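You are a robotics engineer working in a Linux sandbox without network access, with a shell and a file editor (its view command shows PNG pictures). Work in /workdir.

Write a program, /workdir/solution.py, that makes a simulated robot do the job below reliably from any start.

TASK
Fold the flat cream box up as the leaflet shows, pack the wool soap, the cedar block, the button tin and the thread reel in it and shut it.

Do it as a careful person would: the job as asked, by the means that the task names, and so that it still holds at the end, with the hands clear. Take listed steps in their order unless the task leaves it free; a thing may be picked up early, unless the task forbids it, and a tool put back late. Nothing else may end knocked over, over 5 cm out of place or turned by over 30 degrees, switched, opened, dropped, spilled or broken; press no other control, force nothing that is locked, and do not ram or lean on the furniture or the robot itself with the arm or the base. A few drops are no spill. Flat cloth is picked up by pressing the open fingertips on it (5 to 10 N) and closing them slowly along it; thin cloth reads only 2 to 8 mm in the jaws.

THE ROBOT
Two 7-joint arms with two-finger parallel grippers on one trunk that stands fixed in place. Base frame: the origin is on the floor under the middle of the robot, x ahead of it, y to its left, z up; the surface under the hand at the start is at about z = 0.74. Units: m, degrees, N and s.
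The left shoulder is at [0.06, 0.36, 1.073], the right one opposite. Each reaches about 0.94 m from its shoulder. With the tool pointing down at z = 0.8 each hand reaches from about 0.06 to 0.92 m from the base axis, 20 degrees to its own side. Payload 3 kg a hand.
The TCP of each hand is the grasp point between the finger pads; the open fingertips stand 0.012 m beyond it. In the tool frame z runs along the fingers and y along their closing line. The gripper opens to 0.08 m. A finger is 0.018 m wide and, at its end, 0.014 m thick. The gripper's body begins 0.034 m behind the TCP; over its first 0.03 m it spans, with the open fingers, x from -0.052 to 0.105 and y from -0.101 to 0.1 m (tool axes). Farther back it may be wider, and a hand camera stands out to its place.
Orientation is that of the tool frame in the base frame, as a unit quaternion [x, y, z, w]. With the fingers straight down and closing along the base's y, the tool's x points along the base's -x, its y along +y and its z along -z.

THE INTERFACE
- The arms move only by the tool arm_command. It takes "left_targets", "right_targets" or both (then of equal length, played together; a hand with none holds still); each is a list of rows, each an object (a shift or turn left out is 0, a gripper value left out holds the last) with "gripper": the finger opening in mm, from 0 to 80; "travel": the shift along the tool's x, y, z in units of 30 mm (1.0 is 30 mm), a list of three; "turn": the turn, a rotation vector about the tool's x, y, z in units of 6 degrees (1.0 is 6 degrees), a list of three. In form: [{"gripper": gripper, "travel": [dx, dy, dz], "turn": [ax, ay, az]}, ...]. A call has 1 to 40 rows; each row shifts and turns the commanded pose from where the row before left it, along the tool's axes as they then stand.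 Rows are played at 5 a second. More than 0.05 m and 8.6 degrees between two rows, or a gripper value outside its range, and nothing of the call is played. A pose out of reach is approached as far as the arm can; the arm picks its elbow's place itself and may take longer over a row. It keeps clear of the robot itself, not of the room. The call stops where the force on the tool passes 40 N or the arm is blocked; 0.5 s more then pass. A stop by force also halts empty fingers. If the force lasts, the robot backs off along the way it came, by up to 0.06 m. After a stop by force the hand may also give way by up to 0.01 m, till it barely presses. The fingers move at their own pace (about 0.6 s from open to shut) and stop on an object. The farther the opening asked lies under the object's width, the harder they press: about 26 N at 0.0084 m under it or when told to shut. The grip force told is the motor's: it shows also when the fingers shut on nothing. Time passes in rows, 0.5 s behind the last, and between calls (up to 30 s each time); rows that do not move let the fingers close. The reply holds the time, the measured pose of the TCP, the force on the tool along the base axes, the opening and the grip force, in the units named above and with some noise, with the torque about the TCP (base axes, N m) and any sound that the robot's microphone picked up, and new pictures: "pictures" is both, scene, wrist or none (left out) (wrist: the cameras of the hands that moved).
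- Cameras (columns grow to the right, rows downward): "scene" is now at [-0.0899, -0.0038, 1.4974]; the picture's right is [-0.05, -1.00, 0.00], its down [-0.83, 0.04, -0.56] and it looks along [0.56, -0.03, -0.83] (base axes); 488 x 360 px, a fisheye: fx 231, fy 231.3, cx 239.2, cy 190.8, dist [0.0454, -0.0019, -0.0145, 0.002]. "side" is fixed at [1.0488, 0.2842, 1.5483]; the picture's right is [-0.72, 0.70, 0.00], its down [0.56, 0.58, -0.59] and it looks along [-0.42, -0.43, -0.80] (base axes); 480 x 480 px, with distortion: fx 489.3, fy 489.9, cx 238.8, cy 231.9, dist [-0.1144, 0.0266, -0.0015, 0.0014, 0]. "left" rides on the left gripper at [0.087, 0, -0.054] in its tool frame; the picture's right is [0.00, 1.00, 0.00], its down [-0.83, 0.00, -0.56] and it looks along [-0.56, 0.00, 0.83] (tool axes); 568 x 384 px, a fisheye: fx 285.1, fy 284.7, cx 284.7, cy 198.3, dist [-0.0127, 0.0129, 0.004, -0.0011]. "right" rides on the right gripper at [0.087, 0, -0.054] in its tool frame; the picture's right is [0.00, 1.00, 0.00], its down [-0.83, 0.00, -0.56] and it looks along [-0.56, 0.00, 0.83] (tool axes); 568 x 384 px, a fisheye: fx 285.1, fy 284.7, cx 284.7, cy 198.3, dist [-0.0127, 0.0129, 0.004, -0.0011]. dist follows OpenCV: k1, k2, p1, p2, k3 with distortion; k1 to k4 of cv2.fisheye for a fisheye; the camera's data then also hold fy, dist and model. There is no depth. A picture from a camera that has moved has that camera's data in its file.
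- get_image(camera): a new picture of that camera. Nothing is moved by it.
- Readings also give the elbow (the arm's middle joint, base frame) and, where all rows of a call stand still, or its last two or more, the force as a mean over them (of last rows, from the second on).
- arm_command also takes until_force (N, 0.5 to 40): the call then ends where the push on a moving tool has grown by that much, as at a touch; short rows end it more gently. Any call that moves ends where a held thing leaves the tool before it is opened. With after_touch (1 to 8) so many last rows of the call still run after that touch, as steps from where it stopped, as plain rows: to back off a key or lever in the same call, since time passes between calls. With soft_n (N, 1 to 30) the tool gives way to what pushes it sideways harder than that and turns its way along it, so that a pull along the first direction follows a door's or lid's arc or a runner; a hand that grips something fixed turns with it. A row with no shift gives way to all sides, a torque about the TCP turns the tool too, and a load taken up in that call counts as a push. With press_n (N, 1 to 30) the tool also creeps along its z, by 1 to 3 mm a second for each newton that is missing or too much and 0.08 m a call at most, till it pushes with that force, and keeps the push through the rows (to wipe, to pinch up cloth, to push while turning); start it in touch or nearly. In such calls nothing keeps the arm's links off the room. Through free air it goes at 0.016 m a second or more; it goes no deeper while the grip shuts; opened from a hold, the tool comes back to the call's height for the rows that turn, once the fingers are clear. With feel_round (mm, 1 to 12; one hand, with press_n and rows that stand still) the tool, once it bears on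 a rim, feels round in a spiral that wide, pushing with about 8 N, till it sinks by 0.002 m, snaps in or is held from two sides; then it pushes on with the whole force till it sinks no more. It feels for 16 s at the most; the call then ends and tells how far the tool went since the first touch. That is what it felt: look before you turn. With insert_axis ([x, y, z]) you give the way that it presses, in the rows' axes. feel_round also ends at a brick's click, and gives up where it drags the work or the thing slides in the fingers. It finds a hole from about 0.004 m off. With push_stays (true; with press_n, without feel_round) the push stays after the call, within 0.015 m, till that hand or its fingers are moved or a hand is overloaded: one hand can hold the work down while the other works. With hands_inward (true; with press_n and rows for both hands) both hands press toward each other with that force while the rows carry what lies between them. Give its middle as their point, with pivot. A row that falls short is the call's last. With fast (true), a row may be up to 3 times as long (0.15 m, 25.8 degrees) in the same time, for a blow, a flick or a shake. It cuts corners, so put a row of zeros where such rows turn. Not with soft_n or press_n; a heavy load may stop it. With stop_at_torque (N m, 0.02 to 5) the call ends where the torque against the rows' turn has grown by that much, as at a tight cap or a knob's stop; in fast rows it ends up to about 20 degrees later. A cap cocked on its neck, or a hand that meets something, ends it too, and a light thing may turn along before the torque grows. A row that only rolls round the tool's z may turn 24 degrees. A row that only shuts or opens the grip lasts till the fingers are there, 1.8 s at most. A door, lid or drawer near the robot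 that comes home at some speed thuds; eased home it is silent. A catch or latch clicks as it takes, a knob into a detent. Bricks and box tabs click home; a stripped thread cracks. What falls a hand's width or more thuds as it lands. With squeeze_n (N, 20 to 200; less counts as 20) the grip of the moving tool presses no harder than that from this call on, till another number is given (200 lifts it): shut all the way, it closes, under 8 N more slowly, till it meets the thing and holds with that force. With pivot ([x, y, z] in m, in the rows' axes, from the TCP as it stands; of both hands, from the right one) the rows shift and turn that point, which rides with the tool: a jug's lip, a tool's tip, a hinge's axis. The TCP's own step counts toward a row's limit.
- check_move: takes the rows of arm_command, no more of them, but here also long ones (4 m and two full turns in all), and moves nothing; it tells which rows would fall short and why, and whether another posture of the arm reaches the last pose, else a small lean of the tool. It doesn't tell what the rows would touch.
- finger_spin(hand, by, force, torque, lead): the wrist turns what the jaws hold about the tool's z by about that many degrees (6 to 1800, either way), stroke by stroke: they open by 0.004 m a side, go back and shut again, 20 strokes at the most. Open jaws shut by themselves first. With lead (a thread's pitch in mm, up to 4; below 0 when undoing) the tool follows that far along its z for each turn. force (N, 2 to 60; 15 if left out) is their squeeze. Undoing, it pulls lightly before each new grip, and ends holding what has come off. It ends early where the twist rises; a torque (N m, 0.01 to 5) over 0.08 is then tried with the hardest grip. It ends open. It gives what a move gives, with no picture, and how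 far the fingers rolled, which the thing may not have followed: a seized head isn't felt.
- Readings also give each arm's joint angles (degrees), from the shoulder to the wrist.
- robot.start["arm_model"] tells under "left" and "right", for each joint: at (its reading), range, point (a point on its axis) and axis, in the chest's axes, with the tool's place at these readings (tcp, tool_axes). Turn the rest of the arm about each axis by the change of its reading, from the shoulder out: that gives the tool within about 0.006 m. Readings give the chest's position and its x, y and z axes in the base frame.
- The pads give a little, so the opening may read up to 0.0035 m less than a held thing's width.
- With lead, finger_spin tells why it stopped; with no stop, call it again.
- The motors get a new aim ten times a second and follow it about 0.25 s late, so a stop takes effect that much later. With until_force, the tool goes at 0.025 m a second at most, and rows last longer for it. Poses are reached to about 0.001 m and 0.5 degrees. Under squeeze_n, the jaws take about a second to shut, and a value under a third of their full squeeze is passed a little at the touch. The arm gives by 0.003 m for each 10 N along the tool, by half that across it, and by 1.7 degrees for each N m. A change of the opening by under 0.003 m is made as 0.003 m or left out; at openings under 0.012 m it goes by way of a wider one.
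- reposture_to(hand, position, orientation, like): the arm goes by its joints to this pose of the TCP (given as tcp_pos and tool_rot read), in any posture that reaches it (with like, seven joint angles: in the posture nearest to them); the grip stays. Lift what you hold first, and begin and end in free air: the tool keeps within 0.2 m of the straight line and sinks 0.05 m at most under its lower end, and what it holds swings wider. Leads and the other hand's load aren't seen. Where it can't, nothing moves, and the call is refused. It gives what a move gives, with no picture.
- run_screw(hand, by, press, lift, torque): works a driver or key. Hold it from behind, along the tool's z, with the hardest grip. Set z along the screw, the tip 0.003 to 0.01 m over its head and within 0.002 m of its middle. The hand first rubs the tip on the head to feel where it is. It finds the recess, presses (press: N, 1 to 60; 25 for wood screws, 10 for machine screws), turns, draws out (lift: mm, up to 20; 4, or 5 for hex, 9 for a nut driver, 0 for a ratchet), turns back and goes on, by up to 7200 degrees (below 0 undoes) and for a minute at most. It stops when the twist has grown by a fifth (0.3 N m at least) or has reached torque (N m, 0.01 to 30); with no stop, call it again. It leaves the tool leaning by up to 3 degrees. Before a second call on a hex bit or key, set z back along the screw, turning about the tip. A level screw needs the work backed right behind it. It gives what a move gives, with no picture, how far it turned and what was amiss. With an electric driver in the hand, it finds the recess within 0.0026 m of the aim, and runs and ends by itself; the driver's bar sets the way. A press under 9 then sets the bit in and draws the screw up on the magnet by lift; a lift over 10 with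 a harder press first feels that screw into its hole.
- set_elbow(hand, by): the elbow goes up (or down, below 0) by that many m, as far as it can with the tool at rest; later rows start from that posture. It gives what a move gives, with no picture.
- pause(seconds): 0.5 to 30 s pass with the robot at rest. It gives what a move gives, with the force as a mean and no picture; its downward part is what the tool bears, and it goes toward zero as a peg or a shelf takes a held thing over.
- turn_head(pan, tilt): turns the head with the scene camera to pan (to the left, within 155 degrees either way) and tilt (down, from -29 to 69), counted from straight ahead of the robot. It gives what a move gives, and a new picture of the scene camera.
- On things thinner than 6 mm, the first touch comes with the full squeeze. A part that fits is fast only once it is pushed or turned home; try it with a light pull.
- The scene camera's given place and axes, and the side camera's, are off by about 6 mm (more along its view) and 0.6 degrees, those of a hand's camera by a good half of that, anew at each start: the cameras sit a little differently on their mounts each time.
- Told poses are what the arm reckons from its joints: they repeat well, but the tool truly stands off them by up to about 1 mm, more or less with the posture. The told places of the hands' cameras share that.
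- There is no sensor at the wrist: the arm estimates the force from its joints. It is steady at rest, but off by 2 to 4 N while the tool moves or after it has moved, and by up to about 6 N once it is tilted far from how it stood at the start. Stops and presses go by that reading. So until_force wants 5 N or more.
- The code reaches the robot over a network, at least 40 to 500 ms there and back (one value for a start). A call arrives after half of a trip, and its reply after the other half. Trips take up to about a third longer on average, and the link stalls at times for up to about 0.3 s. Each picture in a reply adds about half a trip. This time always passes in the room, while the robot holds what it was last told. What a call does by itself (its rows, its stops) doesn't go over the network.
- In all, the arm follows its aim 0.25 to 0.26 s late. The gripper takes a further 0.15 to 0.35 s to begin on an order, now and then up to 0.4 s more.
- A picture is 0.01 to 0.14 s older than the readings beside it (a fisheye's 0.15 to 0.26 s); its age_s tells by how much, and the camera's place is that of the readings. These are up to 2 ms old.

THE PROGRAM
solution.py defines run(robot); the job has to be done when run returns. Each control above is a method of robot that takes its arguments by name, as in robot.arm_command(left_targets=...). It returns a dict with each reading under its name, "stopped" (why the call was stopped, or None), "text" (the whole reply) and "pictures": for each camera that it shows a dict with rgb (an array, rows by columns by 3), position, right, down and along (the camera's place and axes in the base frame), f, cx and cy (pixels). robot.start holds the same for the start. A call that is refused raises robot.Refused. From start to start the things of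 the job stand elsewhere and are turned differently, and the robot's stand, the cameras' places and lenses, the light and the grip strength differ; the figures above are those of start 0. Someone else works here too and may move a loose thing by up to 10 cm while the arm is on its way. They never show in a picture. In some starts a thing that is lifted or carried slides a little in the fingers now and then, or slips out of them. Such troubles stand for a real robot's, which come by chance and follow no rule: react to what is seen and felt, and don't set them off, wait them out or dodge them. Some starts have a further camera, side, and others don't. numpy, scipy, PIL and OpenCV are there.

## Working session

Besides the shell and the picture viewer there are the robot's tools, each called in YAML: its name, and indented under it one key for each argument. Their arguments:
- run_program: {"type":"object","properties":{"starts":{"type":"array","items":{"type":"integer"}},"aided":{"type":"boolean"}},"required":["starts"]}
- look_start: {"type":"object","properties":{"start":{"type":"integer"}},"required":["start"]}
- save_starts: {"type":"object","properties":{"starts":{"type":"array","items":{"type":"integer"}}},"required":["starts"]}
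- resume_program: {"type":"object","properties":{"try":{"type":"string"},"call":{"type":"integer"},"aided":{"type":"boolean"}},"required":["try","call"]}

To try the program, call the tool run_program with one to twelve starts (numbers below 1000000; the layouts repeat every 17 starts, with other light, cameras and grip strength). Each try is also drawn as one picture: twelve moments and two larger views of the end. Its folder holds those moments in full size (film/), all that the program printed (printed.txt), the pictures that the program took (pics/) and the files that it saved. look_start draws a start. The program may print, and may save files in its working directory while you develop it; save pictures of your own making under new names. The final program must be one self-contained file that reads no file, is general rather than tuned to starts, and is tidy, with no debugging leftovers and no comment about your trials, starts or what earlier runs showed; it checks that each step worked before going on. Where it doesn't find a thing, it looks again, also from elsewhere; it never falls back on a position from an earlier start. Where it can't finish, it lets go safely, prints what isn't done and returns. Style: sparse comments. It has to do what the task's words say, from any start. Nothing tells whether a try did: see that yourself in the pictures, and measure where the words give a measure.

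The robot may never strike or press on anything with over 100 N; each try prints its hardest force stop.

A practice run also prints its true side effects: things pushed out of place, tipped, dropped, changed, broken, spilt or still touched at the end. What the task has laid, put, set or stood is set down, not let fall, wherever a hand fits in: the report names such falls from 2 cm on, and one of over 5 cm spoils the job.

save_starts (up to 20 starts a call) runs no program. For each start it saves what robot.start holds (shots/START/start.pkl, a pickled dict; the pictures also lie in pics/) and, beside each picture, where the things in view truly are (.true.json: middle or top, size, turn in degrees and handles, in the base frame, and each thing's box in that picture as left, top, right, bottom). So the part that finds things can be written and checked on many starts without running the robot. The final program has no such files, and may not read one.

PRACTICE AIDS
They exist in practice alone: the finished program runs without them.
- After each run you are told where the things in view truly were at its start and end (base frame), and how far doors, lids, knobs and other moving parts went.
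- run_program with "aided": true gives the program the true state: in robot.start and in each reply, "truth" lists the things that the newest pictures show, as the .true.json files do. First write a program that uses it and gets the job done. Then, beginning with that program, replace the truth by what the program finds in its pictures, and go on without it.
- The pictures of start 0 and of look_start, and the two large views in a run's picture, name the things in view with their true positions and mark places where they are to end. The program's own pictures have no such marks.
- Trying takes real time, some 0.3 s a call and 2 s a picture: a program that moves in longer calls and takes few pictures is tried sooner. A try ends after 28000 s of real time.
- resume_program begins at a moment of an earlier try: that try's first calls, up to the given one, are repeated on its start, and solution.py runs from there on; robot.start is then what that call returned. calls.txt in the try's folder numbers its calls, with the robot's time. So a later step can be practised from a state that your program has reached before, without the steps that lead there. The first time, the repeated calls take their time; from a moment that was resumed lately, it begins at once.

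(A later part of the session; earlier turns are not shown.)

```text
truly, parts that move: flat cream box right lid wing turns from 90 (shut) to 0 (open) degrees: 0 at the start, 0 to 159.5 on the way, 94.5 at the end; flat cream box lid flap turns from 90 (shut) to 0 (open) degrees: 0 at the start, 0 to 105.7 on the way, 84.5 at the end; flat cream box lid turns from 90 (shut) to 0 (open) degrees: 0 at the start, 0 to 94.9 on the way, 94.9 at the end; flat cream box right back ear turns from 90 (shut) to 0 (open) degrees: 0 at the start, -49.6 to 154.1 on the way, 89.3 at the end; flat cream box back wall turns from 90 (shut) to 0 (open) degrees: -0 at the start, -0.1 to 90.7 on the way, 86.9 at the end; flat cream box left lid wing turns from 90 (shut) to 0 (open) degrees: 0 at the start, 0 to 165.8 on the way, 98.1 at the end; flat cream box left back ear turns from 90 (shut) to 0 (open) degrees: 0 at the start, -27.9 to 154.1 on the way, 89.3 at the end; flat cream box right side turns from 90 (shut) to 0 (open) degrees: 0 at the start, 0 to 151.8 on the way, 90.1 at the end

start 146: the program ran to its end; ended at 953 s after 533 calls; force stops 0; side effects: none; picture: runs/174_start146/film.png
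truly, at the start (base frame, m): flat cream box middle [0.627, -0.09, 0.741], turned 164.0 degrees; wool soap middle [0.857, -0.115, 0.749], turned 164.0 degrees; flat cream box inside top [0.626, -0.092, 0.743], turned 164.0 degrees; cedar block middle [0.802, 0.028, 0.749], turned 41.0 degrees; button tin middle [0.401, -0.046, 0.749], turned 71.0 degrees; thread reel middle [0.447, -0.124, 0.75], turned -50.0 degrees; flat cream box right front ear middle [0.554, 0.022, 0.741], turned to -0.0 degrees (shut 90.0, open 0.0); flat cream box inner wall middle [0.663, 0.037, 0.741], turned to 0.0 degrees (shut 90.0, open 0.0); flat cream box right lid wing middle [0.492, -0.228, 0.741], turned to 0.0 degrees (shut 90.0, open 0.0); flat cream box wall top middle [0.657, 0.015, 0.741], turned to -0.0 degrees (shut 90.0, open 0.0); flat cream box front wall middle [0.65, -0.007, 0.741], turned to -0.0 degrees (shut 90.0, open 0.0); flat cream box lid flap middle [0.56, -0.325, 0.741], turned to 0.0 degrees (shut 90.0, open 0.0); flat cream box lid middle [0.581, -0.251, 0.741], turned to -0.0 degrees (shut 90.0, open 0.0); flat cream box right side middle [0.529, -0.062, 0.741], turned to 0.0 degrees (shut 90.0, open 0.0); flat cream box right back ear middle [0.506, -0.145, 0.741], turned to 0.0 degrees (shut 90.0, open 0.0); flat cream box back wall middle [0.603, -0.173, 0.741], turned to -0.0 degrees (shut 90.0, open 0.0)
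truly, at the end (base frame, m): flat cream box middle [0.581, 0.012, 0.741], turned 179.0 degrees; wool soap middle [0.544, 0.021, 0.752], turned 179.0 degrees; flat cream box inside top [0.58, 0.01, 0.743], turned 179.0 degrees; cedar block middle [0.617, 0.023, 0.752], turned -1.0 degrees; button tin middle [0.61, -0.022, 0.752], turned 70.0 degrees; thread reel middle [0.548, -0.023, 0.753], turned 8.0 degrees; box leaflet middle [0.654, -0.546, 0.873], turned -171.0 degrees; flat cream box wall top middle [0.582, 0.075, 0.781], turned to 80.2 degrees (shut 90.0, open 0.0); flat cream box front wall middle [0.582, 0.079, 0.761], turned to 89.3 degrees (shut 90.0, open 0.0); flat cream box inner wall middle [0.582, 0.071, 0.762], turned to 98.6 degrees (shut 90.0, open 0.0); flat cream box left front ear middle [0.639, 0.074, 0.761], turned to 89.5 degrees (shut 90.0, open 0.0); flat cream box lid flap middle [0.582, 0.067, 0.764], turned to 85.3 degrees (shut 90.0, open 0.0); flat cream box right front ear middle [0.525, 0.076, 0.761], turned to 89.5 degrees (shut 90.0, open 0.0); flat cream box back wall middle [0.579, -0.056, 0.761], turned to 86.8 degrees (shut 90.0, open 0.0)
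truly, parts that move: flat cream box right front ear turns from 90 (shut) to 0 (open) degrees: -0 at the start, -51.4 to 159.2 on the way, 89.5 at the end; flat cream box inner wall turns from 90 (shut) to 0 (open) degrees: 0 at the start, 0 to 108.3 on the way, 98.6 at the end; flat cream box right lid wing turns from 90 (shut) to 0 (open) degrees: 0 at the start, 0 to 158.5 on the way, 94 at the end; flat cream box wall top turns from 90 (shut) to 0 (open) degrees: -0 at the start, -0.1 to 98.6 on the way, 80.2 at the end; flat cream box front wall turns from 90 (shut) to 0 (open) degrees: -0 at the start, -0 to 90.8 on the way, 89.3 at the end; flat cream box lid flap turns from 90 (shut) to 0 (open) degrees: 0 at the start, 0 to 110.8 on the way, 85.3 at the end; flat cream box lid turns from 90 (shut) to 0 (open) degrees: -0 at the start, -0.2 to 94 on the way, 94 at the end; flat cream box right side turns from 90 (shut) to 0 (open) degrees: 0 at the start, 0 to 152.2 on the way, 90.3 at the end

start 148: the program ran to its end; ended at 1105 s after 561 calls; force stops 0; side effects: none; picture: runs/174_start148/film.png
truly, at the start (base frame, m): flat cream box middle [0.56, -0.05, 0.741], turned -178.0 degrees; wool soap middle [0.867, -0.113, 0.749], turned -159.0 degrees; flat cream box inside top [0.56, -0.051, 0.743], turned -178.0 degrees; cedar block middle [0.793, -0.148, 0.749], turned 89.0 degrees; button tin middle [0.405, -0.161, 0.749], turned -136.0 degrees; thread reel middle [0.41, -0.265, 0.75], turned 53.0 degrees; flat cream box right front ear middle [0.455, 0.033, 0.741], turned to -0.0 degrees (shut 90.0, open 0.0); flat cream box wall top middle [0.555, 0.059, 0.741], turned to -0.0 degrees (shut 90.0, open 0.0);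 flat cream box front wall middle [0.556, 0.037, 0.741], turned to -0.0 degrees (shut 90.0, open 0.0); flat cream box inner wall middle [0.554, 0.082, 0.741], turned to 0.0 degrees (shut 90.0, open 0.0); flat cream box right side middle [0.459, -0.054, 0.741], turned to 0.0 degrees (shut 90.0, open 0.0); flat cream box left front ear middle [0.657, 0.042, 0.741], turned to -0.0 degrees (shut 90.0, open 0.0); flat cream box right back ear middle [0.463, -0.139, 0.741], turned to 0.0 degrees (shut 90.0, open 0.0); flat cream box left side middle [0.661, -0.045, 0.741], turned to 0.0 degrees (shut 90.0, open 0.0); flat cream box back wall middle [0.564, -0.136, 0.741], turned to -0.0 degrees (shut 90.0, open 0.0); flat cream box left back ear middle [0.664, -0.131, 0.741], turned to 0.0 degrees (shut 90.0, open 0.0)
truly, at the end (base frame, m): flat cream box middle [0.58, 0.013, 0.741], turned -179.0 degrees; wool soap middle [0.542, 0.021, 0.752], turned -179.0 degrees; flat cream box inside top [0.58, 0.011, 0.743], turned -179.0 degrees; cedar block middle [0.614, 0.026, 0.752], turned 2.0 degrees; button tin middle [0.611, -0.022, 0.752], turned -135.0 degrees; thread reel middle [0.548, -0.023, 0.753], turned -37.0 degrees; box leaflet middle [0.626, -0.543, 0.873], turned 177.0 degrees; flat cream box wall top middle [0.579, 0.076, 0.781], turned to 80.0 degrees (shut 90.0, open 0.0); flat cream box front wall middle [0.579, 0.08, 0.761], turned to 89.3 degrees (shut 90.0, open 0.0); flat cream box left front ear middle [0.637, 0.077, 0.761], turned to 89.5 degrees (shut 90.0, open 0.0); flat cream box inner wall middle [0.579, 0.073, 0.762], turned to 98.8 degrees (shut 90.0, open 0.0); flat cream box lid flap middle [0.579, 0.068, 0.763], turned to 85.3 degrees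 (shut 90.0, open 0.0); flat cream box right front ear middle [0.522, 0.076, 0.761], turned to 89.5 degrees (shut 90.0, open 0.0); flat cream box back wall middle [0.581, -0.055, 0.761], turned to 86.8 degrees (shut 90.0, open 0.0)
truly, parts that move: flat cream box right front ear turns from 90 (shut) to 0 (open) degrees: -0 at the start, -46.6 to 157.4 on the way, 89.5 at the end; flat cream box wall top turns from 90 (shut) to 0 (open) degrees: -0 at the start, -0.9 to 98.7 on the way, 80 at the end; flat cream box front wall turns from 90 (shut) to 0 (open) degrees: -0 at the start, -0 to 90.7 on the way, 89.3 at the end; flat cream box inner wall turns from 90 (shut) to 0 (open) degrees: 0 at the start, -0.5 to 108.8 on the way, 98.8 at the end; flat cream box right side turns from 90 (shut) to 0 (open) degrees: 0 at the start, 0 to 150.9 on the way, 89.6 at the end; flat cream box left front ear turns from 90 (shut) to 0 (open) degrees: -0 at the start, -27.9 to 157.8 on the way, 89.5 at the end; flat cream box right back ear turns from 90 (shut) to 0 (open) degrees: 0 at the start, -46.5 to 156.7 on the way, 89.2 at the end; flat cream box left side turns from 90 (shut) to 0 (open) degrees: 0 at the start, 0 to 146.3 on the way, 89.2 at the end
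wool soap: nothing in the fingers

start 153: the program ran to its end; ended at 967 s after 566 calls; force stops 0; side effects: none; picture: runs/174_start153/film.png
truly, at the start (base frame, m): flat cream box middle [0.593, -0.021, 0.741], turned -175.0 degrees; wool soap middle [0.826, 0.025, 0.749], turned -48.0 degrees; flat cream box inside top [0.593, -0.022, 0.743], turned -175.0 degrees; cedar block middle [0.783, -0.215, 0.749], turned -140.0 degrees; button tin middle [0.395, -0.03, 0.749], turned 49.0 degrees; thread reel middle [0.446, -0.148, 0.75], turned 32.0 degrees; flat cream box inner wall middle [0.581, 0.11, 0.741], turned to 0.0 degrees (shut 90.0, open 0.0); flat cream box wall top middle [0.583, 0.088, 0.741], turned to -0.0 degrees (shut 90.0, open 0.0); flat cream box front wall middle [0.585, 0.065, 0.741], turned to -0.0 degrees (shut 90.0, open 0.0); box leaflet middle [0.661, -0.431, 0.873], turned -180.0 degrees; flat cream box right front ear middle [0.485, 0.057, 0.741], turned to -0.0 degrees (shut 90.0, open 0.0); flat cream box left front ear middle [0.686, 0.075, 0.741], turned to -0.0 degrees (shut 90.0, open 0.0); flat cream box lid flap middle [0.615, -0.264, 0.741], turned to 0.0 degrees (shut 90.0, open 0.0); flat cream box right lid wing middle [0.518, -0.198, 0.741], turned to 0.0 degrees (shut 90.0, open 0.0); flat cream box right side middle [0.492, -0.03, 0.741], turned to 0.0 degrees (shut 90.0, open 0.0); flat cream box left side middle [0.694, -0.012, 0.741], turned to 0.0 degrees (shut 90.0, open 0.0)
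truly, at the end (base frame, m): flat cream box middle [0.577, 0.062, 0.741], turned 180.0 degrees; wool soap middle [0.542, 0.071, 0.752], turned 0.0 degrees; flat cream box inside top [0.577, 0.061, 0.743], turned 180.0 degrees; cedar block middle [0.615, 0.074, 0.752], turned 179.0 degrees; button tin middle [0.609, 0.027, 0.752], turned 49.0 degrees; thread reel middle [0.545, 0.027, 0.753], turned -59.0 degrees; box leaflet middle [0.661, -0.431, 0.873], turned -180.0 degrees; flat cream box wall top middle [0.577, 0.126, 0.781], turned to 80.8 degrees (shut 90.0, open 0.0); flat cream box front wall middle [0.577, 0.129, 0.761], turned to 89.3 degrees (shut 90.0, open 0.0); flat cream box left front ear middle [0.635, 0.126, 0.761], turned to 89.5 degrees (shut 90.0, open 0.0); flat cream box inner wall middle [0.577, 0.122, 0.762], turned to 98.0 degrees (shut 90.0, open 0.0); flat cream box lid flap middle [0.577, 0.118, 0.761], turned to 84.3 degrees (shut 90.0, open 0.0); flat cream box right front ear middle [0.52, 0.126, 0.761], turned to 89.5 degrees (shut 90.0, open 0.0); flat cream box lid middle [0.577, 0.055, 0.778], turned to 95.1 degrees (shut 90.0, open 0.0); flat cream box left side middle [0.659, 0.062, 0.761], turned to 89.4 degrees (shut 90.0, open 0.0); flat cream box left lid wing middle [0.652, 0.057, 0.764], turned to 97.8 degrees (shut 90.0, open 0.0)
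truly, parts that move: flat cream box inner wall turns from 90 (shut) to 0 (open) degrees: 0 at the start, -0.2 to 107.6 on the way, 98 at the end; flat cream box wall top turns from 90 (shut) to 0 (open) degrees: -0 at the start, -0.6 to 98.7 on the way, 80.8 at the end; flat cream box front wall turns from 90 (shut) to 0 (open) degrees: -0 at the start, -0 to 90.8 on the way, 89.3 at the end; flat cream box right front ear turns from 90 (shut) to 0 (open) degrees: -0 at the start, -52.6 to 157.5 on the way, 89.5 at the end; flat cream box left front ear turns from 90 (shut) to 0 (open) degrees: -0 at the start, -38 to 160 on the way, 89.5 at the end; flat cream box lid flap turns from 90 (shut) to 0 (open) degrees: 0 at the start, 0 to 107.9 on the way, 84.3 at the end; flat cream box right lid wing turns from 90 (shut) to 0 (open) degrees: 0 at the start, 0 to 159.7 on the way, 94.7 at the end; flat cream box right side turns from 90 (shut) to 0 (open) degrees: 0 at the start, 0 to 152.6 on the way, 90.6 at the end

start 155: the program ran to its end; ended at 897 s after 551 calls; force stops 0; side effects: none; picture: runs/174_start155/film.png
truly, at the start (base frame, m): flat cream box middle [0.574, 0.049, 0.741], turned -166.0 degrees; wool soap middle [0.779, -0.116, 0.749], turned -115.0 degrees; flat cream box inside top [0.574, 0.048, 0.743], turned -166.0 degrees; cedar block middle [0.876, 0.096, 0.749], turned 6.0 degrees; button tin middle [0.393, -0.112, 0.749], turned -81.0 degrees; thread reel middle [0.385, 0.127, 0.75], turned 25.0 degrees; box leaflet middle [0.567, -0.4, 0.873], turned 168.0 degrees; flat cream box lid flap middle [0.633, -0.187, 0.741], turned to 0.0 degrees (shut 90.0, open 0.0); flat cream box lid middle [0.614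, -0.113, 0.741], turned to -0.0 degrees (shut 90.0, open 0.0); flat cream box right lid wing middle [0.526, -0.137, 0.741], turned to 0.0 degrees (shut 90.0, open 0.0); flat cream box inner wall middle [0.542, 0.177, 0.741], turned to 0.0 degrees (shut 90.0, open 0.0); flat cream box wall top middle [0.548, 0.155, 0.741], turned to -0.0 degrees (shut 90.0, open 0.0); flat cream box left lid wing middle [0.704, -0.093, 0.741], turned to 0.0 degrees (shut 90.0, open 0.0); flat cream box front wall middle [0.553, 0.133, 0.741], turned to -0.0 degrees (shut 90.0, open 0.0); flat cream box left front ear middle [0.651, 0.159, 0.741], turned to -0.0 degrees (shut 90.0, open 0.0); flat cream box back wall middle [0.595, -0.034, 0.741], turned to -0.0 degrees (shut 90.0, open 0.0)
truly, at the end (base frame, m): flat cream box middle [0.575, 0.112, 0.741], turned -179.0 degrees; wool soap middle [0.537, 0.12, 0.752], turned 1.0 degrees; flat cream box inside top [0.575, 0.11, 0.743], turned -179.0 degrees; cedar block middle [0.612, 0.123, 0.752], turned 1.0 degrees; button tin middle [0.608, 0.078, 0.752], turned -80.0 degrees; thread reel middle [0.543, 0.076, 0.753], turned -34.0 degrees; box leaflet middle [0.567, -0.4, 0.873], turned 168.0 degrees; flat cream box wall top middle [0.574, 0.175, 0.781], turned to 79.7 degrees (shut 90.0, open 0.0); flat cream box front wall middle [0.574, 0.179, 0.761], turned to 89.3 degrees (shut 90.0, open 0.0); flat cream box left front ear middle [0.632, 0.176, 0.761], turned to 89.5 degrees (shut 90.0, open 0.0); flat cream box inner wall middle [0.574, 0.172, 0.763], turned to 99.1 degrees (shut 90.0, open 0.0); flat cream box lid flap middle [0.574, 0.167, 0.764], turned to 85.6 degrees (shut 90.0, open 0.0); flat cream box right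 front ear middle [0.517, 0.174, 0.76], turned to 89.5 degrees (shut 90.0, open 0.0); flat cream box lid middle [0.576, 0.105, 0.78], turned to 93.6 degrees (shut 90.0, open 0.0); flat cream box left lid wing middle [0.651, 0.109, 0.766], turned to 94.4 degrees (shut 90.0, open 0.0); flat cream box left side middle [0.657, 0.113, 0.761], turned to 89.0 degrees (shut 90.0, open 0.0)
truly, parts that move: flat cream box lid flap turns from 90 (shut) to 0 (open) degrees: 0 at the start, 0 to 110.4 on the way, 85.6 at the end; flat cream box lid turns from 90 (shut) to 0 (open) degrees: -0 at the start, -0 to 93.6 on the way, 93.6 at the end; flat cream box right lid wing turns from 90 (shut) to 0 (open) degrees: 0 at the start, 0 to 156.3 on the way, 92.5 at the end; flat cream box inner wall turns from 90 (shut) to 0 (open) degrees: 0 at the start, -0.5 to 108.9 on the way, 99.1 at the end; flat cream box wall top turns from 90 (shut) to 0 (open) degrees: -0 at the start, -0.5 to 95.2 on the way, 79.7 at the end; flat cream box left lid wing turns from 90 (shut) to 0 (open) degrees: 0 at the start, 0 to 159.8 on the way, 94.4 at the end; flat cream box front wall turns from 90 (shut) to 0 (open) degrees: -0 at the start, -0 to 90.1 on the way, 89.3 at the end; flat cream box left front ear turns from 90 (shut) to 0 (open) degrees: -0 at the start, -27.9 to 158.8 on the way, 89.5 at the end

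start 156: the program ran to its end; ended at 984 s after 620 calls; force stops 1, the hardest at 40 N; side effects: none; picture: runs/174_start156/film.png
truly, at the start (base frame, m): flat cream box middle [0.524, -0.079, 0.741], turned 169.0 degrees; wool soap middle [0.826, -0.003, 0.749], turned -10.0 degrees; flat cream box inside top [0.524, -0.081, 0.743], turned 169.0 degrees; cedar block middle [0.705, -0.22, 0.749], turned 149.0 degrees; button tin middle [0.36, -0.013, 0.749], turned -80.0 degrees; thread reel middle [0.336, -0.148, 0.75], turned 123.0 degrees; flat cream box inner wall middle [0.55, 0.05, 0.741], turned to 0.0 degrees (shut 90.0, open 0.0); flat cream box lid middle [0.491, -0.243, 0.741], turned to -0.0 degrees (shut 90.0, open 0.0); flat cream box lid flap middle [0.476, -0.318, 0.741], turned to 0.0 degrees (shut 90.0, open 0.0); flat cream box wall top middle [0.545, 0.028, 0.741], turned to -0.0 degrees (shut 90.0, open 0.0); flat cream box left lid wing middle [0.58, -0.264, 0.741], turned to 0.0 degrees (shut 90.0, open 0.0); flat cream box right lid wing middle [0.401, -0.228, 0.741], turned to 0.0 degrees (shut 90.0, open 0.0); flat cream box back wall middle [0.507, -0.164, 0.741], turned to -0.0 degrees (shut 90.0, open 0.0); flat cream box right front ear middle [0.442, 0.026, 0.741], turned to -0.0 degrees (shut 90.0, open 0.0); flat cream box front wall middle [0.541, 0.005, 0.741], turned to -0.0 degrees (shut 90.0, open 0.0); flat cream box left back ear middle [0.606, -0.183, 0.741], turned to 0.0 degrees (shut 90.0, open 0.0)
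truly, at the end (base frame, m): flat cream box middle [0.576, 0.015, 0.741], turned -178.0 degrees; wool soap middle [0.539, 0.022, 0.752], turned 2.0 degrees; flat cream box inside top [0.576, 0.013, 0.743], turned -178.0 degrees; cedar block middle [0.613, 0.029, 0.752], turned -178.0 degrees; button tin middle [0.196, 0.011, 0.055], turned -42.0 degrees; thread reel middle [0.545, -0.022, 0.753], turned 61.0 degrees; flat cream box lid flap middle [0.582, -0.184, 0.853], turned to 44.7 degrees (shut 90.0, open 0.0); box leaflet middle [0.577, -0.581, 0.873], turned 179.0 degrees; flat cream box left lid wing middle [0.656, -0.124, 0.814], turned to 96.1 degrees (shut 90.0, open 0.0); flat cream box lid middle [0.581, -0.133, 0.801], turned to 2.0 degrees (shut 90.0, open 0.0); flat cream box right lid wing middle [0.505, -0.129, 0.814], turned to 96.3 degrees (shut 90.0, open 0.0); flat cream box wall top middle [0.575, 0.078, 0.781], turned to 80.7 degrees (shut 90.0, open 0.0); flat cream box front wall middle [0.575, 0.082, 0.761], turned to 89.3 degrees (shut 90.0, open 0.0); flat cream box left front ear middle [0.632, 0.08, 0.762], turned to 89.5 degrees (shut 90.0, open 0.0); flat cream box inner wall middle [0.575, 0.074, 0.762], turned to 98.1 degrees (shut 90.0, open 0.0); flat cream box right front ear middle [0.517, 0.076, 0.761], turned to 89.5 degrees (shut 90.0, open 0.0)
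truly, parts that move: flat cream box inner wall turns from 90 (shut) to 0 (open) degrees: 0 at the start, -0.1 to 106.5 on the way, 98.1 at the end; flat cream box lid turns from 90 (shut) to 0 (open) degrees: -0 at the start, -0 to 13.4 on the way, 2 at the end; flat cream box lid flap turns from 90 (shut) to 0 (open) degrees: 0 at the start, 0 to 95.4 on the way, 44.7 at the end; flat cream box wall top turns from 90 (shut) to 0 (open) degrees: -0 at the start, -0.4 to 98.6 on the way, 80.7 at the end; flat cream box left lid wing turns from 90 (shut) to 0 (open) degrees: 0 at the start, 0 to 161 on the way, 96.1 at the end; flat cream box right lid wing turns from 90 (shut) to 0 (open) degrees: 0 at the start, 0 to 161.2 on the way, 96.3 at the end; flat cream box back wall turns from 90 (shut) to 0 (open) degrees: -0 at the start, -0.1 to 35 on the way, 35 at the end; flat cream box right front ear turns from 90 (shut) to 0 (open) degrees: -0 at the start, -44.2 to 158 on the way, 89.5 at the end
folding the right wing: stopped in row 10 (right hand): the force on the tool passed its limit at 40 N (the readings are from after the stop); the commanded pose is now the measured one
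button tin: stopped in row 5 (left hand): the held thing left the tool; the commanded pose is now the measured one
thread reel: nothing in the fingers
button tin: nothing in the fingers
button tin: nothing in the fingers
Stopped: the button tin is not to be seen. Not done: packing, shutting the lid.

start 167: the program ran to its end; ended at 857 s after 482 calls; force stops 0; side effects: none; picture: runs/174_start167/film.png
truly, at the start (base frame, m): flat cream box middle [0.585, -0.102, 0.741], turned 166.0 degrees; wool soap middle [0.8, -0.014, 0.749], turned -3.0 degrees; flat cream box inside top [0.584, -0.104, 0.743], turned 166.0 degrees; cedar block middle [0.749, -0.266, 0.749], turned -28.0 degrees; button tin middle [0.431, -0.004, 0.749], turned 24.0 degrees; thread reel middle [0.396, -0.222, 0.75], turned -8.0 degrees; box leaflet middle [0.59, -0.488, 0.873], turned 173.0 degrees; flat cream box inner wall middle [0.616, 0.026, 0.741], turned to 0.0 degrees (shut 90.0, open 0.0); flat cream box right front ear middle [0.507, 0.006, 0.741], turned to -0.0 degrees (shut 90.0, open 0.0); flat cream box wall top middle [0.611, 0.004, 0.741], turned to -0.0 degrees (shut 90.0, open 0.0); flat cream box lid flap middle [0.527, -0.339, 0.741], turned to 0.0 degrees (shut 90.0, open 0.0); flat cream box front wall middle [0.605, -0.018, 0.741], turned to -0.0 degrees (shut 90.0, open 0.0); flat cream box lid middle [0.545, -0.265, 0.741], turned to -0.0 degrees (shut 90.0, open 0.0); flat cream box left lid wing middle [0.634, -0.289, 0.741], turned to 0.0 degrees (shut 90.0, open 0.0); flat cream box right lid wing middle [0.456, -0.246, 0.741], turned to 0.0 degrees (shut 90.0, open 0.0); flat cream box back wall middle [0.565, -0.186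, 0.741], turned to -0.0 degrees (shut 90.0, open 0.0)
truly, at the end (base frame, m): flat cream box middle [0.581, 0.018, 0.741], turned 179.0 degrees; wool soap middle [0.545, 0.028, 0.752], turned -1.0 degrees; flat cream box inside top [0.581, 0.016, 0.743], turned 179.0 degrees; cedar block middle [0.617, 0.029, 0.752], turned -1.0 degrees; button tin middle [0.61, -0.017, 0.752], turned 23.0 degrees; thread reel middle [0.548, -0.017, 0.753], turned -69.0 degrees; box leaflet middle [0.59, -0.488, 0.873], turned 173.0 degrees; flat cream box wall top middle [0.582, 0.081, 0.781], turned to 80.4 degrees (shut 90.0, open 0.0); flat cream box front wall middle [0.582, 0.084, 0.761], turned to 89.3 degrees (shut 90.0, open 0.0); flat cream box inner wall middle [0.582, 0.077, 0.762], turned to 98.4 degrees (shut 90.0, open 0.0); flat cream box left front ear middle [0.64, 0.08, 0.761], turned to 89.5 degrees (shut 90.0, open 0.0); flat cream box lid flap middle [0.582, 0.073, 0.762], turned to 84.9 degrees (shut 90.0, open 0.0); flat cream box right front ear middle [0.525, 0.082, 0.761], turned to 89.5 degrees (shut 90.0, open 0.0)
truly, parts that move: flat cream box inner wall turns from 90 (shut) to 0 (open) degrees: 0 at the start, -0.3 to 103.7 on the way, 98.4 at the end; flat cream box right front ear turns from 90 (shut) to 0 (open) degrees: -0 at the start, -52.2 to 158.4 on the way, 89.5 at the end; flat cream box wall top turns from 90 (shut) to 0 (open) degrees: -0 at the start, -0.7 to 98.8 on the way, 80.4 at the end; flat cream box lid flap turns from 90 (shut) to 0 (open) degrees: 0 at the start, 0 to 112.5 on the way, 84.9 at the end; flat cream box front wall turns from 90 (shut) to 0 (open) degrees: -0 at the start, -0 to 90.8 on the way, 89.3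 at the end; flat cream box lid turns from 90 (shut) to 0 (open) degrees: -0 at the start, -0.1 to 94.5 on the way, 94.5 at the end; flat cream box left lid wing turns from 90 (shut) to 0 (open) degrees: 0 at the start, 0 to 163.2 on the way, 96.6 at the end; flat cream box right lid wing turns from 90 (shut) to 0 (open) degrees: 0 at the start, 0 to 158.6 on the way, 94.1 at the end

start 174: the program ran to its end; ended at 1036 s after 622 calls; force stops 0; side effects: none; picture: runs/174_start174/film.png
truly, at the start (base frame, m): flat cream box middle [0.627, 0.084, 0.741], turned -8.0 degrees; wool soap middle [0.792, -0.119, 0.749], turned 122.0 degrees; flat cream box inside top [0.628, 0.086, 0.743], turned -8.0 degrees; cedar block middle [0.829, 0.187, 0.749], turned -78.0 degrees; button tin middle [0.454, 0.202, 0.749], turned -39.0 degrees; thread reel middle [0.449, 0.06, 0.75], turned -165.0 degrees; box leaflet middle [0.708, -0.378, 0.873], turned 167.0 degrees; flat cream box inner wall middle [0.608, -0.046, 0.741], turned to 0.0 degrees (shut 90.0, open 0.0); flat cream box left back ear middle [0.54, 0.183, 0.741], turned to 0.0 degrees (shut 90.0, open 0.0); flat cream box left lid wing middle [0.562, 0.265, 0.741], turned to 0.0 degrees (shut 90.0, open 0.0); flat cream box wall top middle [0.611, -0.024, 0.741], turned to 0.0 degrees (shut 90.0, open 0.0); flat cream box front wall middle [0.615, -0.001, 0.741], turned to -0.0 degrees (shut 90.0, open 0.0); flat cream box left front ear middle [0.515, 0.012, 0.741], turned to 0.0 degrees (shut 90.0, open 0.0); flat cream box left side middle [0.527, 0.099, 0.741], turned to 0.0 degrees (shut 90.0, open 0.0); flat cream box lid middle [0.652, 0.249, 0.741], turned to -0.0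 degrees (shut 90.0, open 0.0); flat cream box back wall middle [0.64, 0.169, 0.741], turned to -0.0 degrees (shut 90.0, open 0.0)
truly, at the end (base frame, m): flat cream box middle [0.62, 0.023, 0.741], turned -1.0 degrees; wool soap middle [0.656, 0.016, 0.752], turned 179.0 degrees; flat cream box inside top [0.62, 0.025, 0.743], turned -1.0 degrees; cedar block middle [0.583, 0.013, 0.752], turned -180.0 degrees; button tin middle [0.59, 0.058, 0.752], turned -70.0 degrees; thread reel middle [0.652, 0.06, 0.753], turned 165.0 degrees; box leaflet middle [0.708, -0.378, 0.873], turned 167.0 degrees; flat cream box back wall middle [0.621, 0.091, 0.761], turned to 86.8 degrees (shut 90.0, open 0.0); flat cream box left back ear middle [0.562, 0.088, 0.761], turned to 89.4 degrees (shut 90.0, open 0.0); flat cream box right back ear middle [0.681, 0.086, 0.761], turned to 89.3 degrees (shut 90.0, open 0.0); flat cream box wall top middle [0.62, -0.04, 0.781], turned to 81.8 degrees (shut 90.0, open 0.0)
truly, parts that move: flat cream box inner wall turns from 90 (shut) to 0 (open) degrees: 0 at the start, -0.2 to 99.1 on the way, 97.1 at the end; flat cream box left back ear turns from 90 (shut) to 0 (open) degrees: 0 at the start, -39.9 to 158.6 on the way, 89.4 at the end; flat cream box left lid wing turns from 90 (shut) to 0 (open) degrees: 0 at the start, 0 to 156.5 on the way, 93 at the end; flat cream box wall top turns from 90 (shut) to 0 (open) degrees: 0 at the start, -0.6 to 98.7 on the way, 81.8 at the end; flat cream box front wall turns from 90 (shut) to 0 (open) degrees: -0 at the start, -0 to 90.8 on the way, 89.3 at the end; flat cream box left front ear turns from 90 (shut) to 0 (open) degrees: 0 at the start, -40 to 161.2 on the way, 89.5 at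 the end; flat cream box left side turns from 90 (shut) to 0 (open) degrees: 0 at the start, 0 to 149.2 on the way, 89.2 at the end; flat cream box lid turns from 90 (shut) to 0 (open) degrees: -0 at the start, -0.1 to 94.1 on the way, 94.1 at the end

start 185: the program ran to its end; ended at 1296 s after 689 calls; force stops 2, the hardest at 41 N; side effects: none; picture: runs/174_start185/film.png
truly, at the start (base frame, m): flat cream box middle [0.684, 0.075, 0.741], turned 160.0 degrees; wool soap middle [0.853, -0.043, 0.749], turned 25.0 degrees; flat cream box inside top [0.683, 0.074, 0.743], turned 160.0 degrees; cedar block middle [0.878, 0.155, 0.749], turned -126.0 degrees; button tin middle [0.482, 0.121, 0.749], turned -70.0 degrees; thread reel middle [0.478, -0.025, 0.75], turned 47.0 degrees; flat cream box lid flap middle [0.601, -0.154, 0.741], turned to 0.0 degrees (shut 90.0, open 0.0); box leaflet middle [0.641, -0.35, 0.873], turned 168.0 degrees; flat cream box lid middle [0.627, -0.082, 0.741], turned to -0.0 degrees (shut 90.0, open 0.0); flat cream box right lid wing middle [0.54, -0.053, 0.741], turned to 0.0 degrees (shut 90.0, open 0.0); flat cream box left lid wing middle [0.712, -0.115, 0.741], turned to 0.0 degrees (shut 90.0, open 0.0); flat cream box back wall middle [0.655, -0.006, 0.741], turned to -0.0 degrees (shut 90.0, open 0.0); flat cream box right back ear middle [0.56, 0.029, 0.741], turned to 0.0 degrees (shut 90.0, open 0.0); flat cream box right front ear middle [0.619, 0.192, 0.741], turned to -0.0 degrees (shut 90.0, open 0.0); flat cream box left back ear middle [0.75, -0.039, 0.741], turned to 0.0 degrees (shut 90.0, open 0.0); flat cream box right side middle [0.589, 0.11, 0.741], turned to 0.0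 degrees (shut 90.0, open 0.0)
truly, at the end (base frame, m): flat cream box middle [0.611, 0.165, 0.741], turned 174.0 degrees; wool soap middle [0.576, 0.176, 0.752], turned -6.0 degrees; flat cream box inside top [0.611, 0.163, 0.743], turned 174.0 degrees; cedar block middle [0.647, 0.171, 0.752], turned 174.0 degrees; button tin middle [0.638, 0.128, 0.752], turned -165.0 degrees; thread reel middle [0.575, 0.131, 0.753], turned 162.0 degrees; box leaflet middle [0.641, -0.35, 0.873], turned 168.0 degrees; flat cream box wall top middle [0.617, 0.228, 0.781], turned to 80.7 degrees (shut 90.0, open 0.0); flat cream box front wall middle [0.618, 0.232, 0.761], turned to 89.3 degrees (shut 90.0, open 0.0); flat cream box inner wall middle [0.617, 0.225, 0.762], turned to 98.1 degrees (shut 90.0, open 0.0); flat cream box right front ear middle [0.56, 0.234, 0.761], turned to 89.5 degrees (shut 90.0, open 0.0); flat cream box lid flap middle [0.617, 0.22, 0.763], turned to 85.1 degrees (shut 90.0, open 0.0); flat cream box left front ear middle [0.675, 0.223, 0.761], turned to 89.5 degrees (shut 90.0, open 0.0); flat cream box lid middle [0.61, 0.158, 0.779], turned to 94.2 degrees (shut 90.0, open 0.0); flat cream box right lid wing middle [0.535, 0.168, 0.765], turned to 92.8 degrees (shut 90.0, open 0.0); flat cream box right side middle [0.53, 0.173, 0.761], turned to 90.4 degrees (shut 90.0, open 0.0)
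truly, parts that move: flat cream box lid flap turns from 90 (shut) to 0 (open) degrees: 0 at the start, 0 to 115 on the way, 85.1 at the end; flat cream box lid turns from 90 (shut) to 0 (open) degrees: -0 at the start, -0 to 94.2 on the way, 94.2 at the end; flat cream box right lid wing turns from 90 (shut) to 0 (open) degrees: 0 at the start, 0 to 156.5 on the way, 92.8 at the end; flat cream box left lid wing turns from 90 (shut) to 0 (open) degrees: 0 at the start, 0 to 162.4 on the way, 96.1 at the end; flat cream box back wall turns from 90 (shut) to 0 (open) degrees: -0 at the start, -0.1 to 90.7 on the way, 86.8 at the end; flat cream box right back ear turns from 90 (shut) to 0 (open) degrees: 0 at the start, -50.9 to 156.4 on the way, 89.3 at the end; flat cream box right front ear turns from 90 (shut) to 0 (open) degrees: -0 at the start, -51 to 159.3 on the way, 89.5 at the end; flat cream box left back ear turns from 90 (shut) to 0 (open) degrees: 0 at the start, -28.4 to 153.3 on the way, 89.4 at the end
folding the right side: stopped in row 10 (left hand): the force on the tool passed its limit at 40 N (the readings are from after the stop); the commanded pose is now the measured one
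folding the right side: stopped in row 8 (left hand): the force on the tool passed its limit at 41 N (the readings are from after the stop); the commanded pose is now the measured one

start 186: the program ran to its end; ended at 1023 s after 547 calls; force stops 0; side effects: none; picture: runs/174_start186/film.png
truly, at the start (base frame, m): flat cream box middle [0.567, 0.008, 0.741], turned -179.0 degrees; wool soap middle [0.74, 0.134, 0.749], turned 75.0 degrees; flat cream box inside top [0.567, 0.006, 0.743], turned -179.0 degrees; cedar block middle [0.742, -0.042, 0.749], turned -28.0 degrees; button tin middle [0.409, 0.18, 0.749], turned 114.0 degrees; thread reel middle [0.373, -0.077, 0.75], turned -69.0 degrees; box leaflet middle [0.586, -0.394, 0.873], turned 169.0 degrees; flat cream box inner wall middle [0.564, 0.139, 0.741], turned to 0.0 degrees (shut 90.0, open 0.0); flat cream box wall top middle [0.565, 0.117, 0.741], turned to -0.0 degrees (shut 90.0, open 0.0); flat cream box right front ear middle [0.464, 0.093, 0.741], turned to -0.0 degrees (shut 90.0, open 0.0); flat cream box front wall middle [0.565, 0.094, 0.741], turned to -0.0 degrees (shut 90.0, open 0.0); flat cream box lid flap middle [0.573, -0.236, 0.741], turned to 0.0 degrees (shut 90.0, open 0.0); flat cream box left lid wing middle [0.662, -0.16, 0.741], turned to 0.0 degrees (shut 90.0, open 0.0); flat cream box lid middle [0.571, -0.159, 0.741], turned to -0.0 degrees (shut 90.0, open 0.0); flat cream box left front ear middle [0.666, 0.098, 0.741], turned to -0.0 degrees (shut 90.0, open 0.0); flat cream box right side middle [0.466, 0.006, 0.741], turned to 0.0 degrees (shut 90.0, open 0.0)
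truly, at the end (base frame, m): flat cream box middle [0.576, 0.118, 0.741], turned -179.0 degrees; wool soap middle [0.539, 0.124, 0.752], turned 1.0 degrees; flat cream box inside top [0.576, 0.116, 0.743], turned -179.0 degrees; cedar block middle [0.611, 0.129, 0.752], turned -179.0 degrees; button tin middle [0.607, 0.083, 0.752], turned 53.0 degrees; thread reel middle [0.544, 0.082, 0.753], turned -69.0 degrees; box leaflet middle [0.586, -0.394, 0.873], turned 169.0 degrees; flat cream box wall top middle [0.575, 0.182, 0.781], turned to 80.7 degrees (shut 90.0, open 0.0); flat cream box front wall middle [0.575, 0.185, 0.761], turned to 89.3 degrees (shut 90.0, open 0.0); flat cream box left front ear middle [0.633, 0.182, 0.761], turned to 89.5 degrees (shut 90.0, open 0.0); flat cream box inner wall middle [0.575, 0.178, 0.762], turned to 98.1 degrees (shut 90.0, open 0.0); flat cream box lid flap middle [0.575, 0.173, 0.763], turned to 85.0 degrees (shut 90.0, open 0.0); flat cream box right front ear middle [0.518, 0.181, 0.761], turned to 89.5 degrees (shut 90.0, open 0.0); flat cream box lid middle [0.576, 0.111, 0.779], turned to 94.3 degrees (shut 90.0, open 0.0); flat cream box left lid wing middle [0.651, 0.114, 0.765], turned to 96.0 degrees (shut 90.0, open 0.0); flat cream box left side middle [0.658, 0.119, 0.761], turned to 89.2 degrees (shut 90.0, open 0.0)
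truly, parts that move: flat cream box inner wall turns from 90 (shut) to 0 (open) degrees: 0 at the start, 0 to 100.2 on the way, 98.1 at the end; flat cream box wall top turns from 90 (shut) to 0 (open) degrees: -0 at the start, -0 to 98.7 on the way, 80.7 at the end; flat cream box right front ear turns from 90 (shut) to 0 (open) degrees: -0 at the start, -52.7 to 157.7 on the way, 89.5 at the end; flat cream box front wall turns from 90 (shut) to 0 (open) degrees: -0 at the start, -0 to 90.8 on the way, 89.3 at the end; flat cream box lid flap turns from 90 (shut) to 0 (open) degrees: 0 at the start, 0 to 110.8 on the way, 85 at the end; flat cream box left lid wing turns from 90 (shut) to 0 (open) degrees: 0 at the start, 0 to 162 on the way, 96 at the end; flat cream box lid turns from 90 (shut) to 0 (open) degrees: -0 at the start, -0 to 94.3 on the way, 94.3 at the end; flat cream box left front ear turns from 90 (shut) to 0 (open) degrees: -0 at the start, -30.6 to 158.4 on the way, 89.5 at the end
```

```bash
cd /workdir/new && sed -n '/^class Roll/,/^def fold_wings/p' p7_fold.py | head -150; head -c 600 ../runs/174_start142/calls.txt; ls ../runs/174_start142/pics | grep png | awk -F_ '{print $1}' | tr '\n' ' '
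```

```text
1 1.7 s arm_command
2 3.4 s arm_command
3 4.8 s arm_command
4 6.5 s reposture_to
5 7.8 s turn_head
6 8.1 s get_image
7 8.2 s get_image
8 8.4 s get_image
9 14.5 s arm_command
10 16.2 s arm_command
11 17.6 s arm_command
12 17.8 s get_image
13 18.0 s get_image
14 19.7 s arm_command
15 21.5 s arm_command
16 22.9 s arm_command
17 24.4 s arm_command
18 25.8 s arm_command
19 27.3 s arm_command
20 27.4 s get_image
21 27.6 s get_image
22 29.4 s arm_command
23 31.2 s arm_command
24 32.0 s arm_command
25 32.2 s get_image
26 32.3 s get_image
27 33.3 s arm_command
28 34.7 s arm_command
29 36.2 s arm_comman000 000 000 000 006 007 008 009 014 015 024 025 030 031 038 039 045 046 051 063 070 082 089 090 102 104 114 115 124 125 128 129 156 157 161 162 166 167 168 169 173 174 201 202 226 227 254 255 257 258 280 281 312 313 341 342 371 372 401 402 432 433 467 468 502 503 533 534 567 568 603 604 638 639 
```

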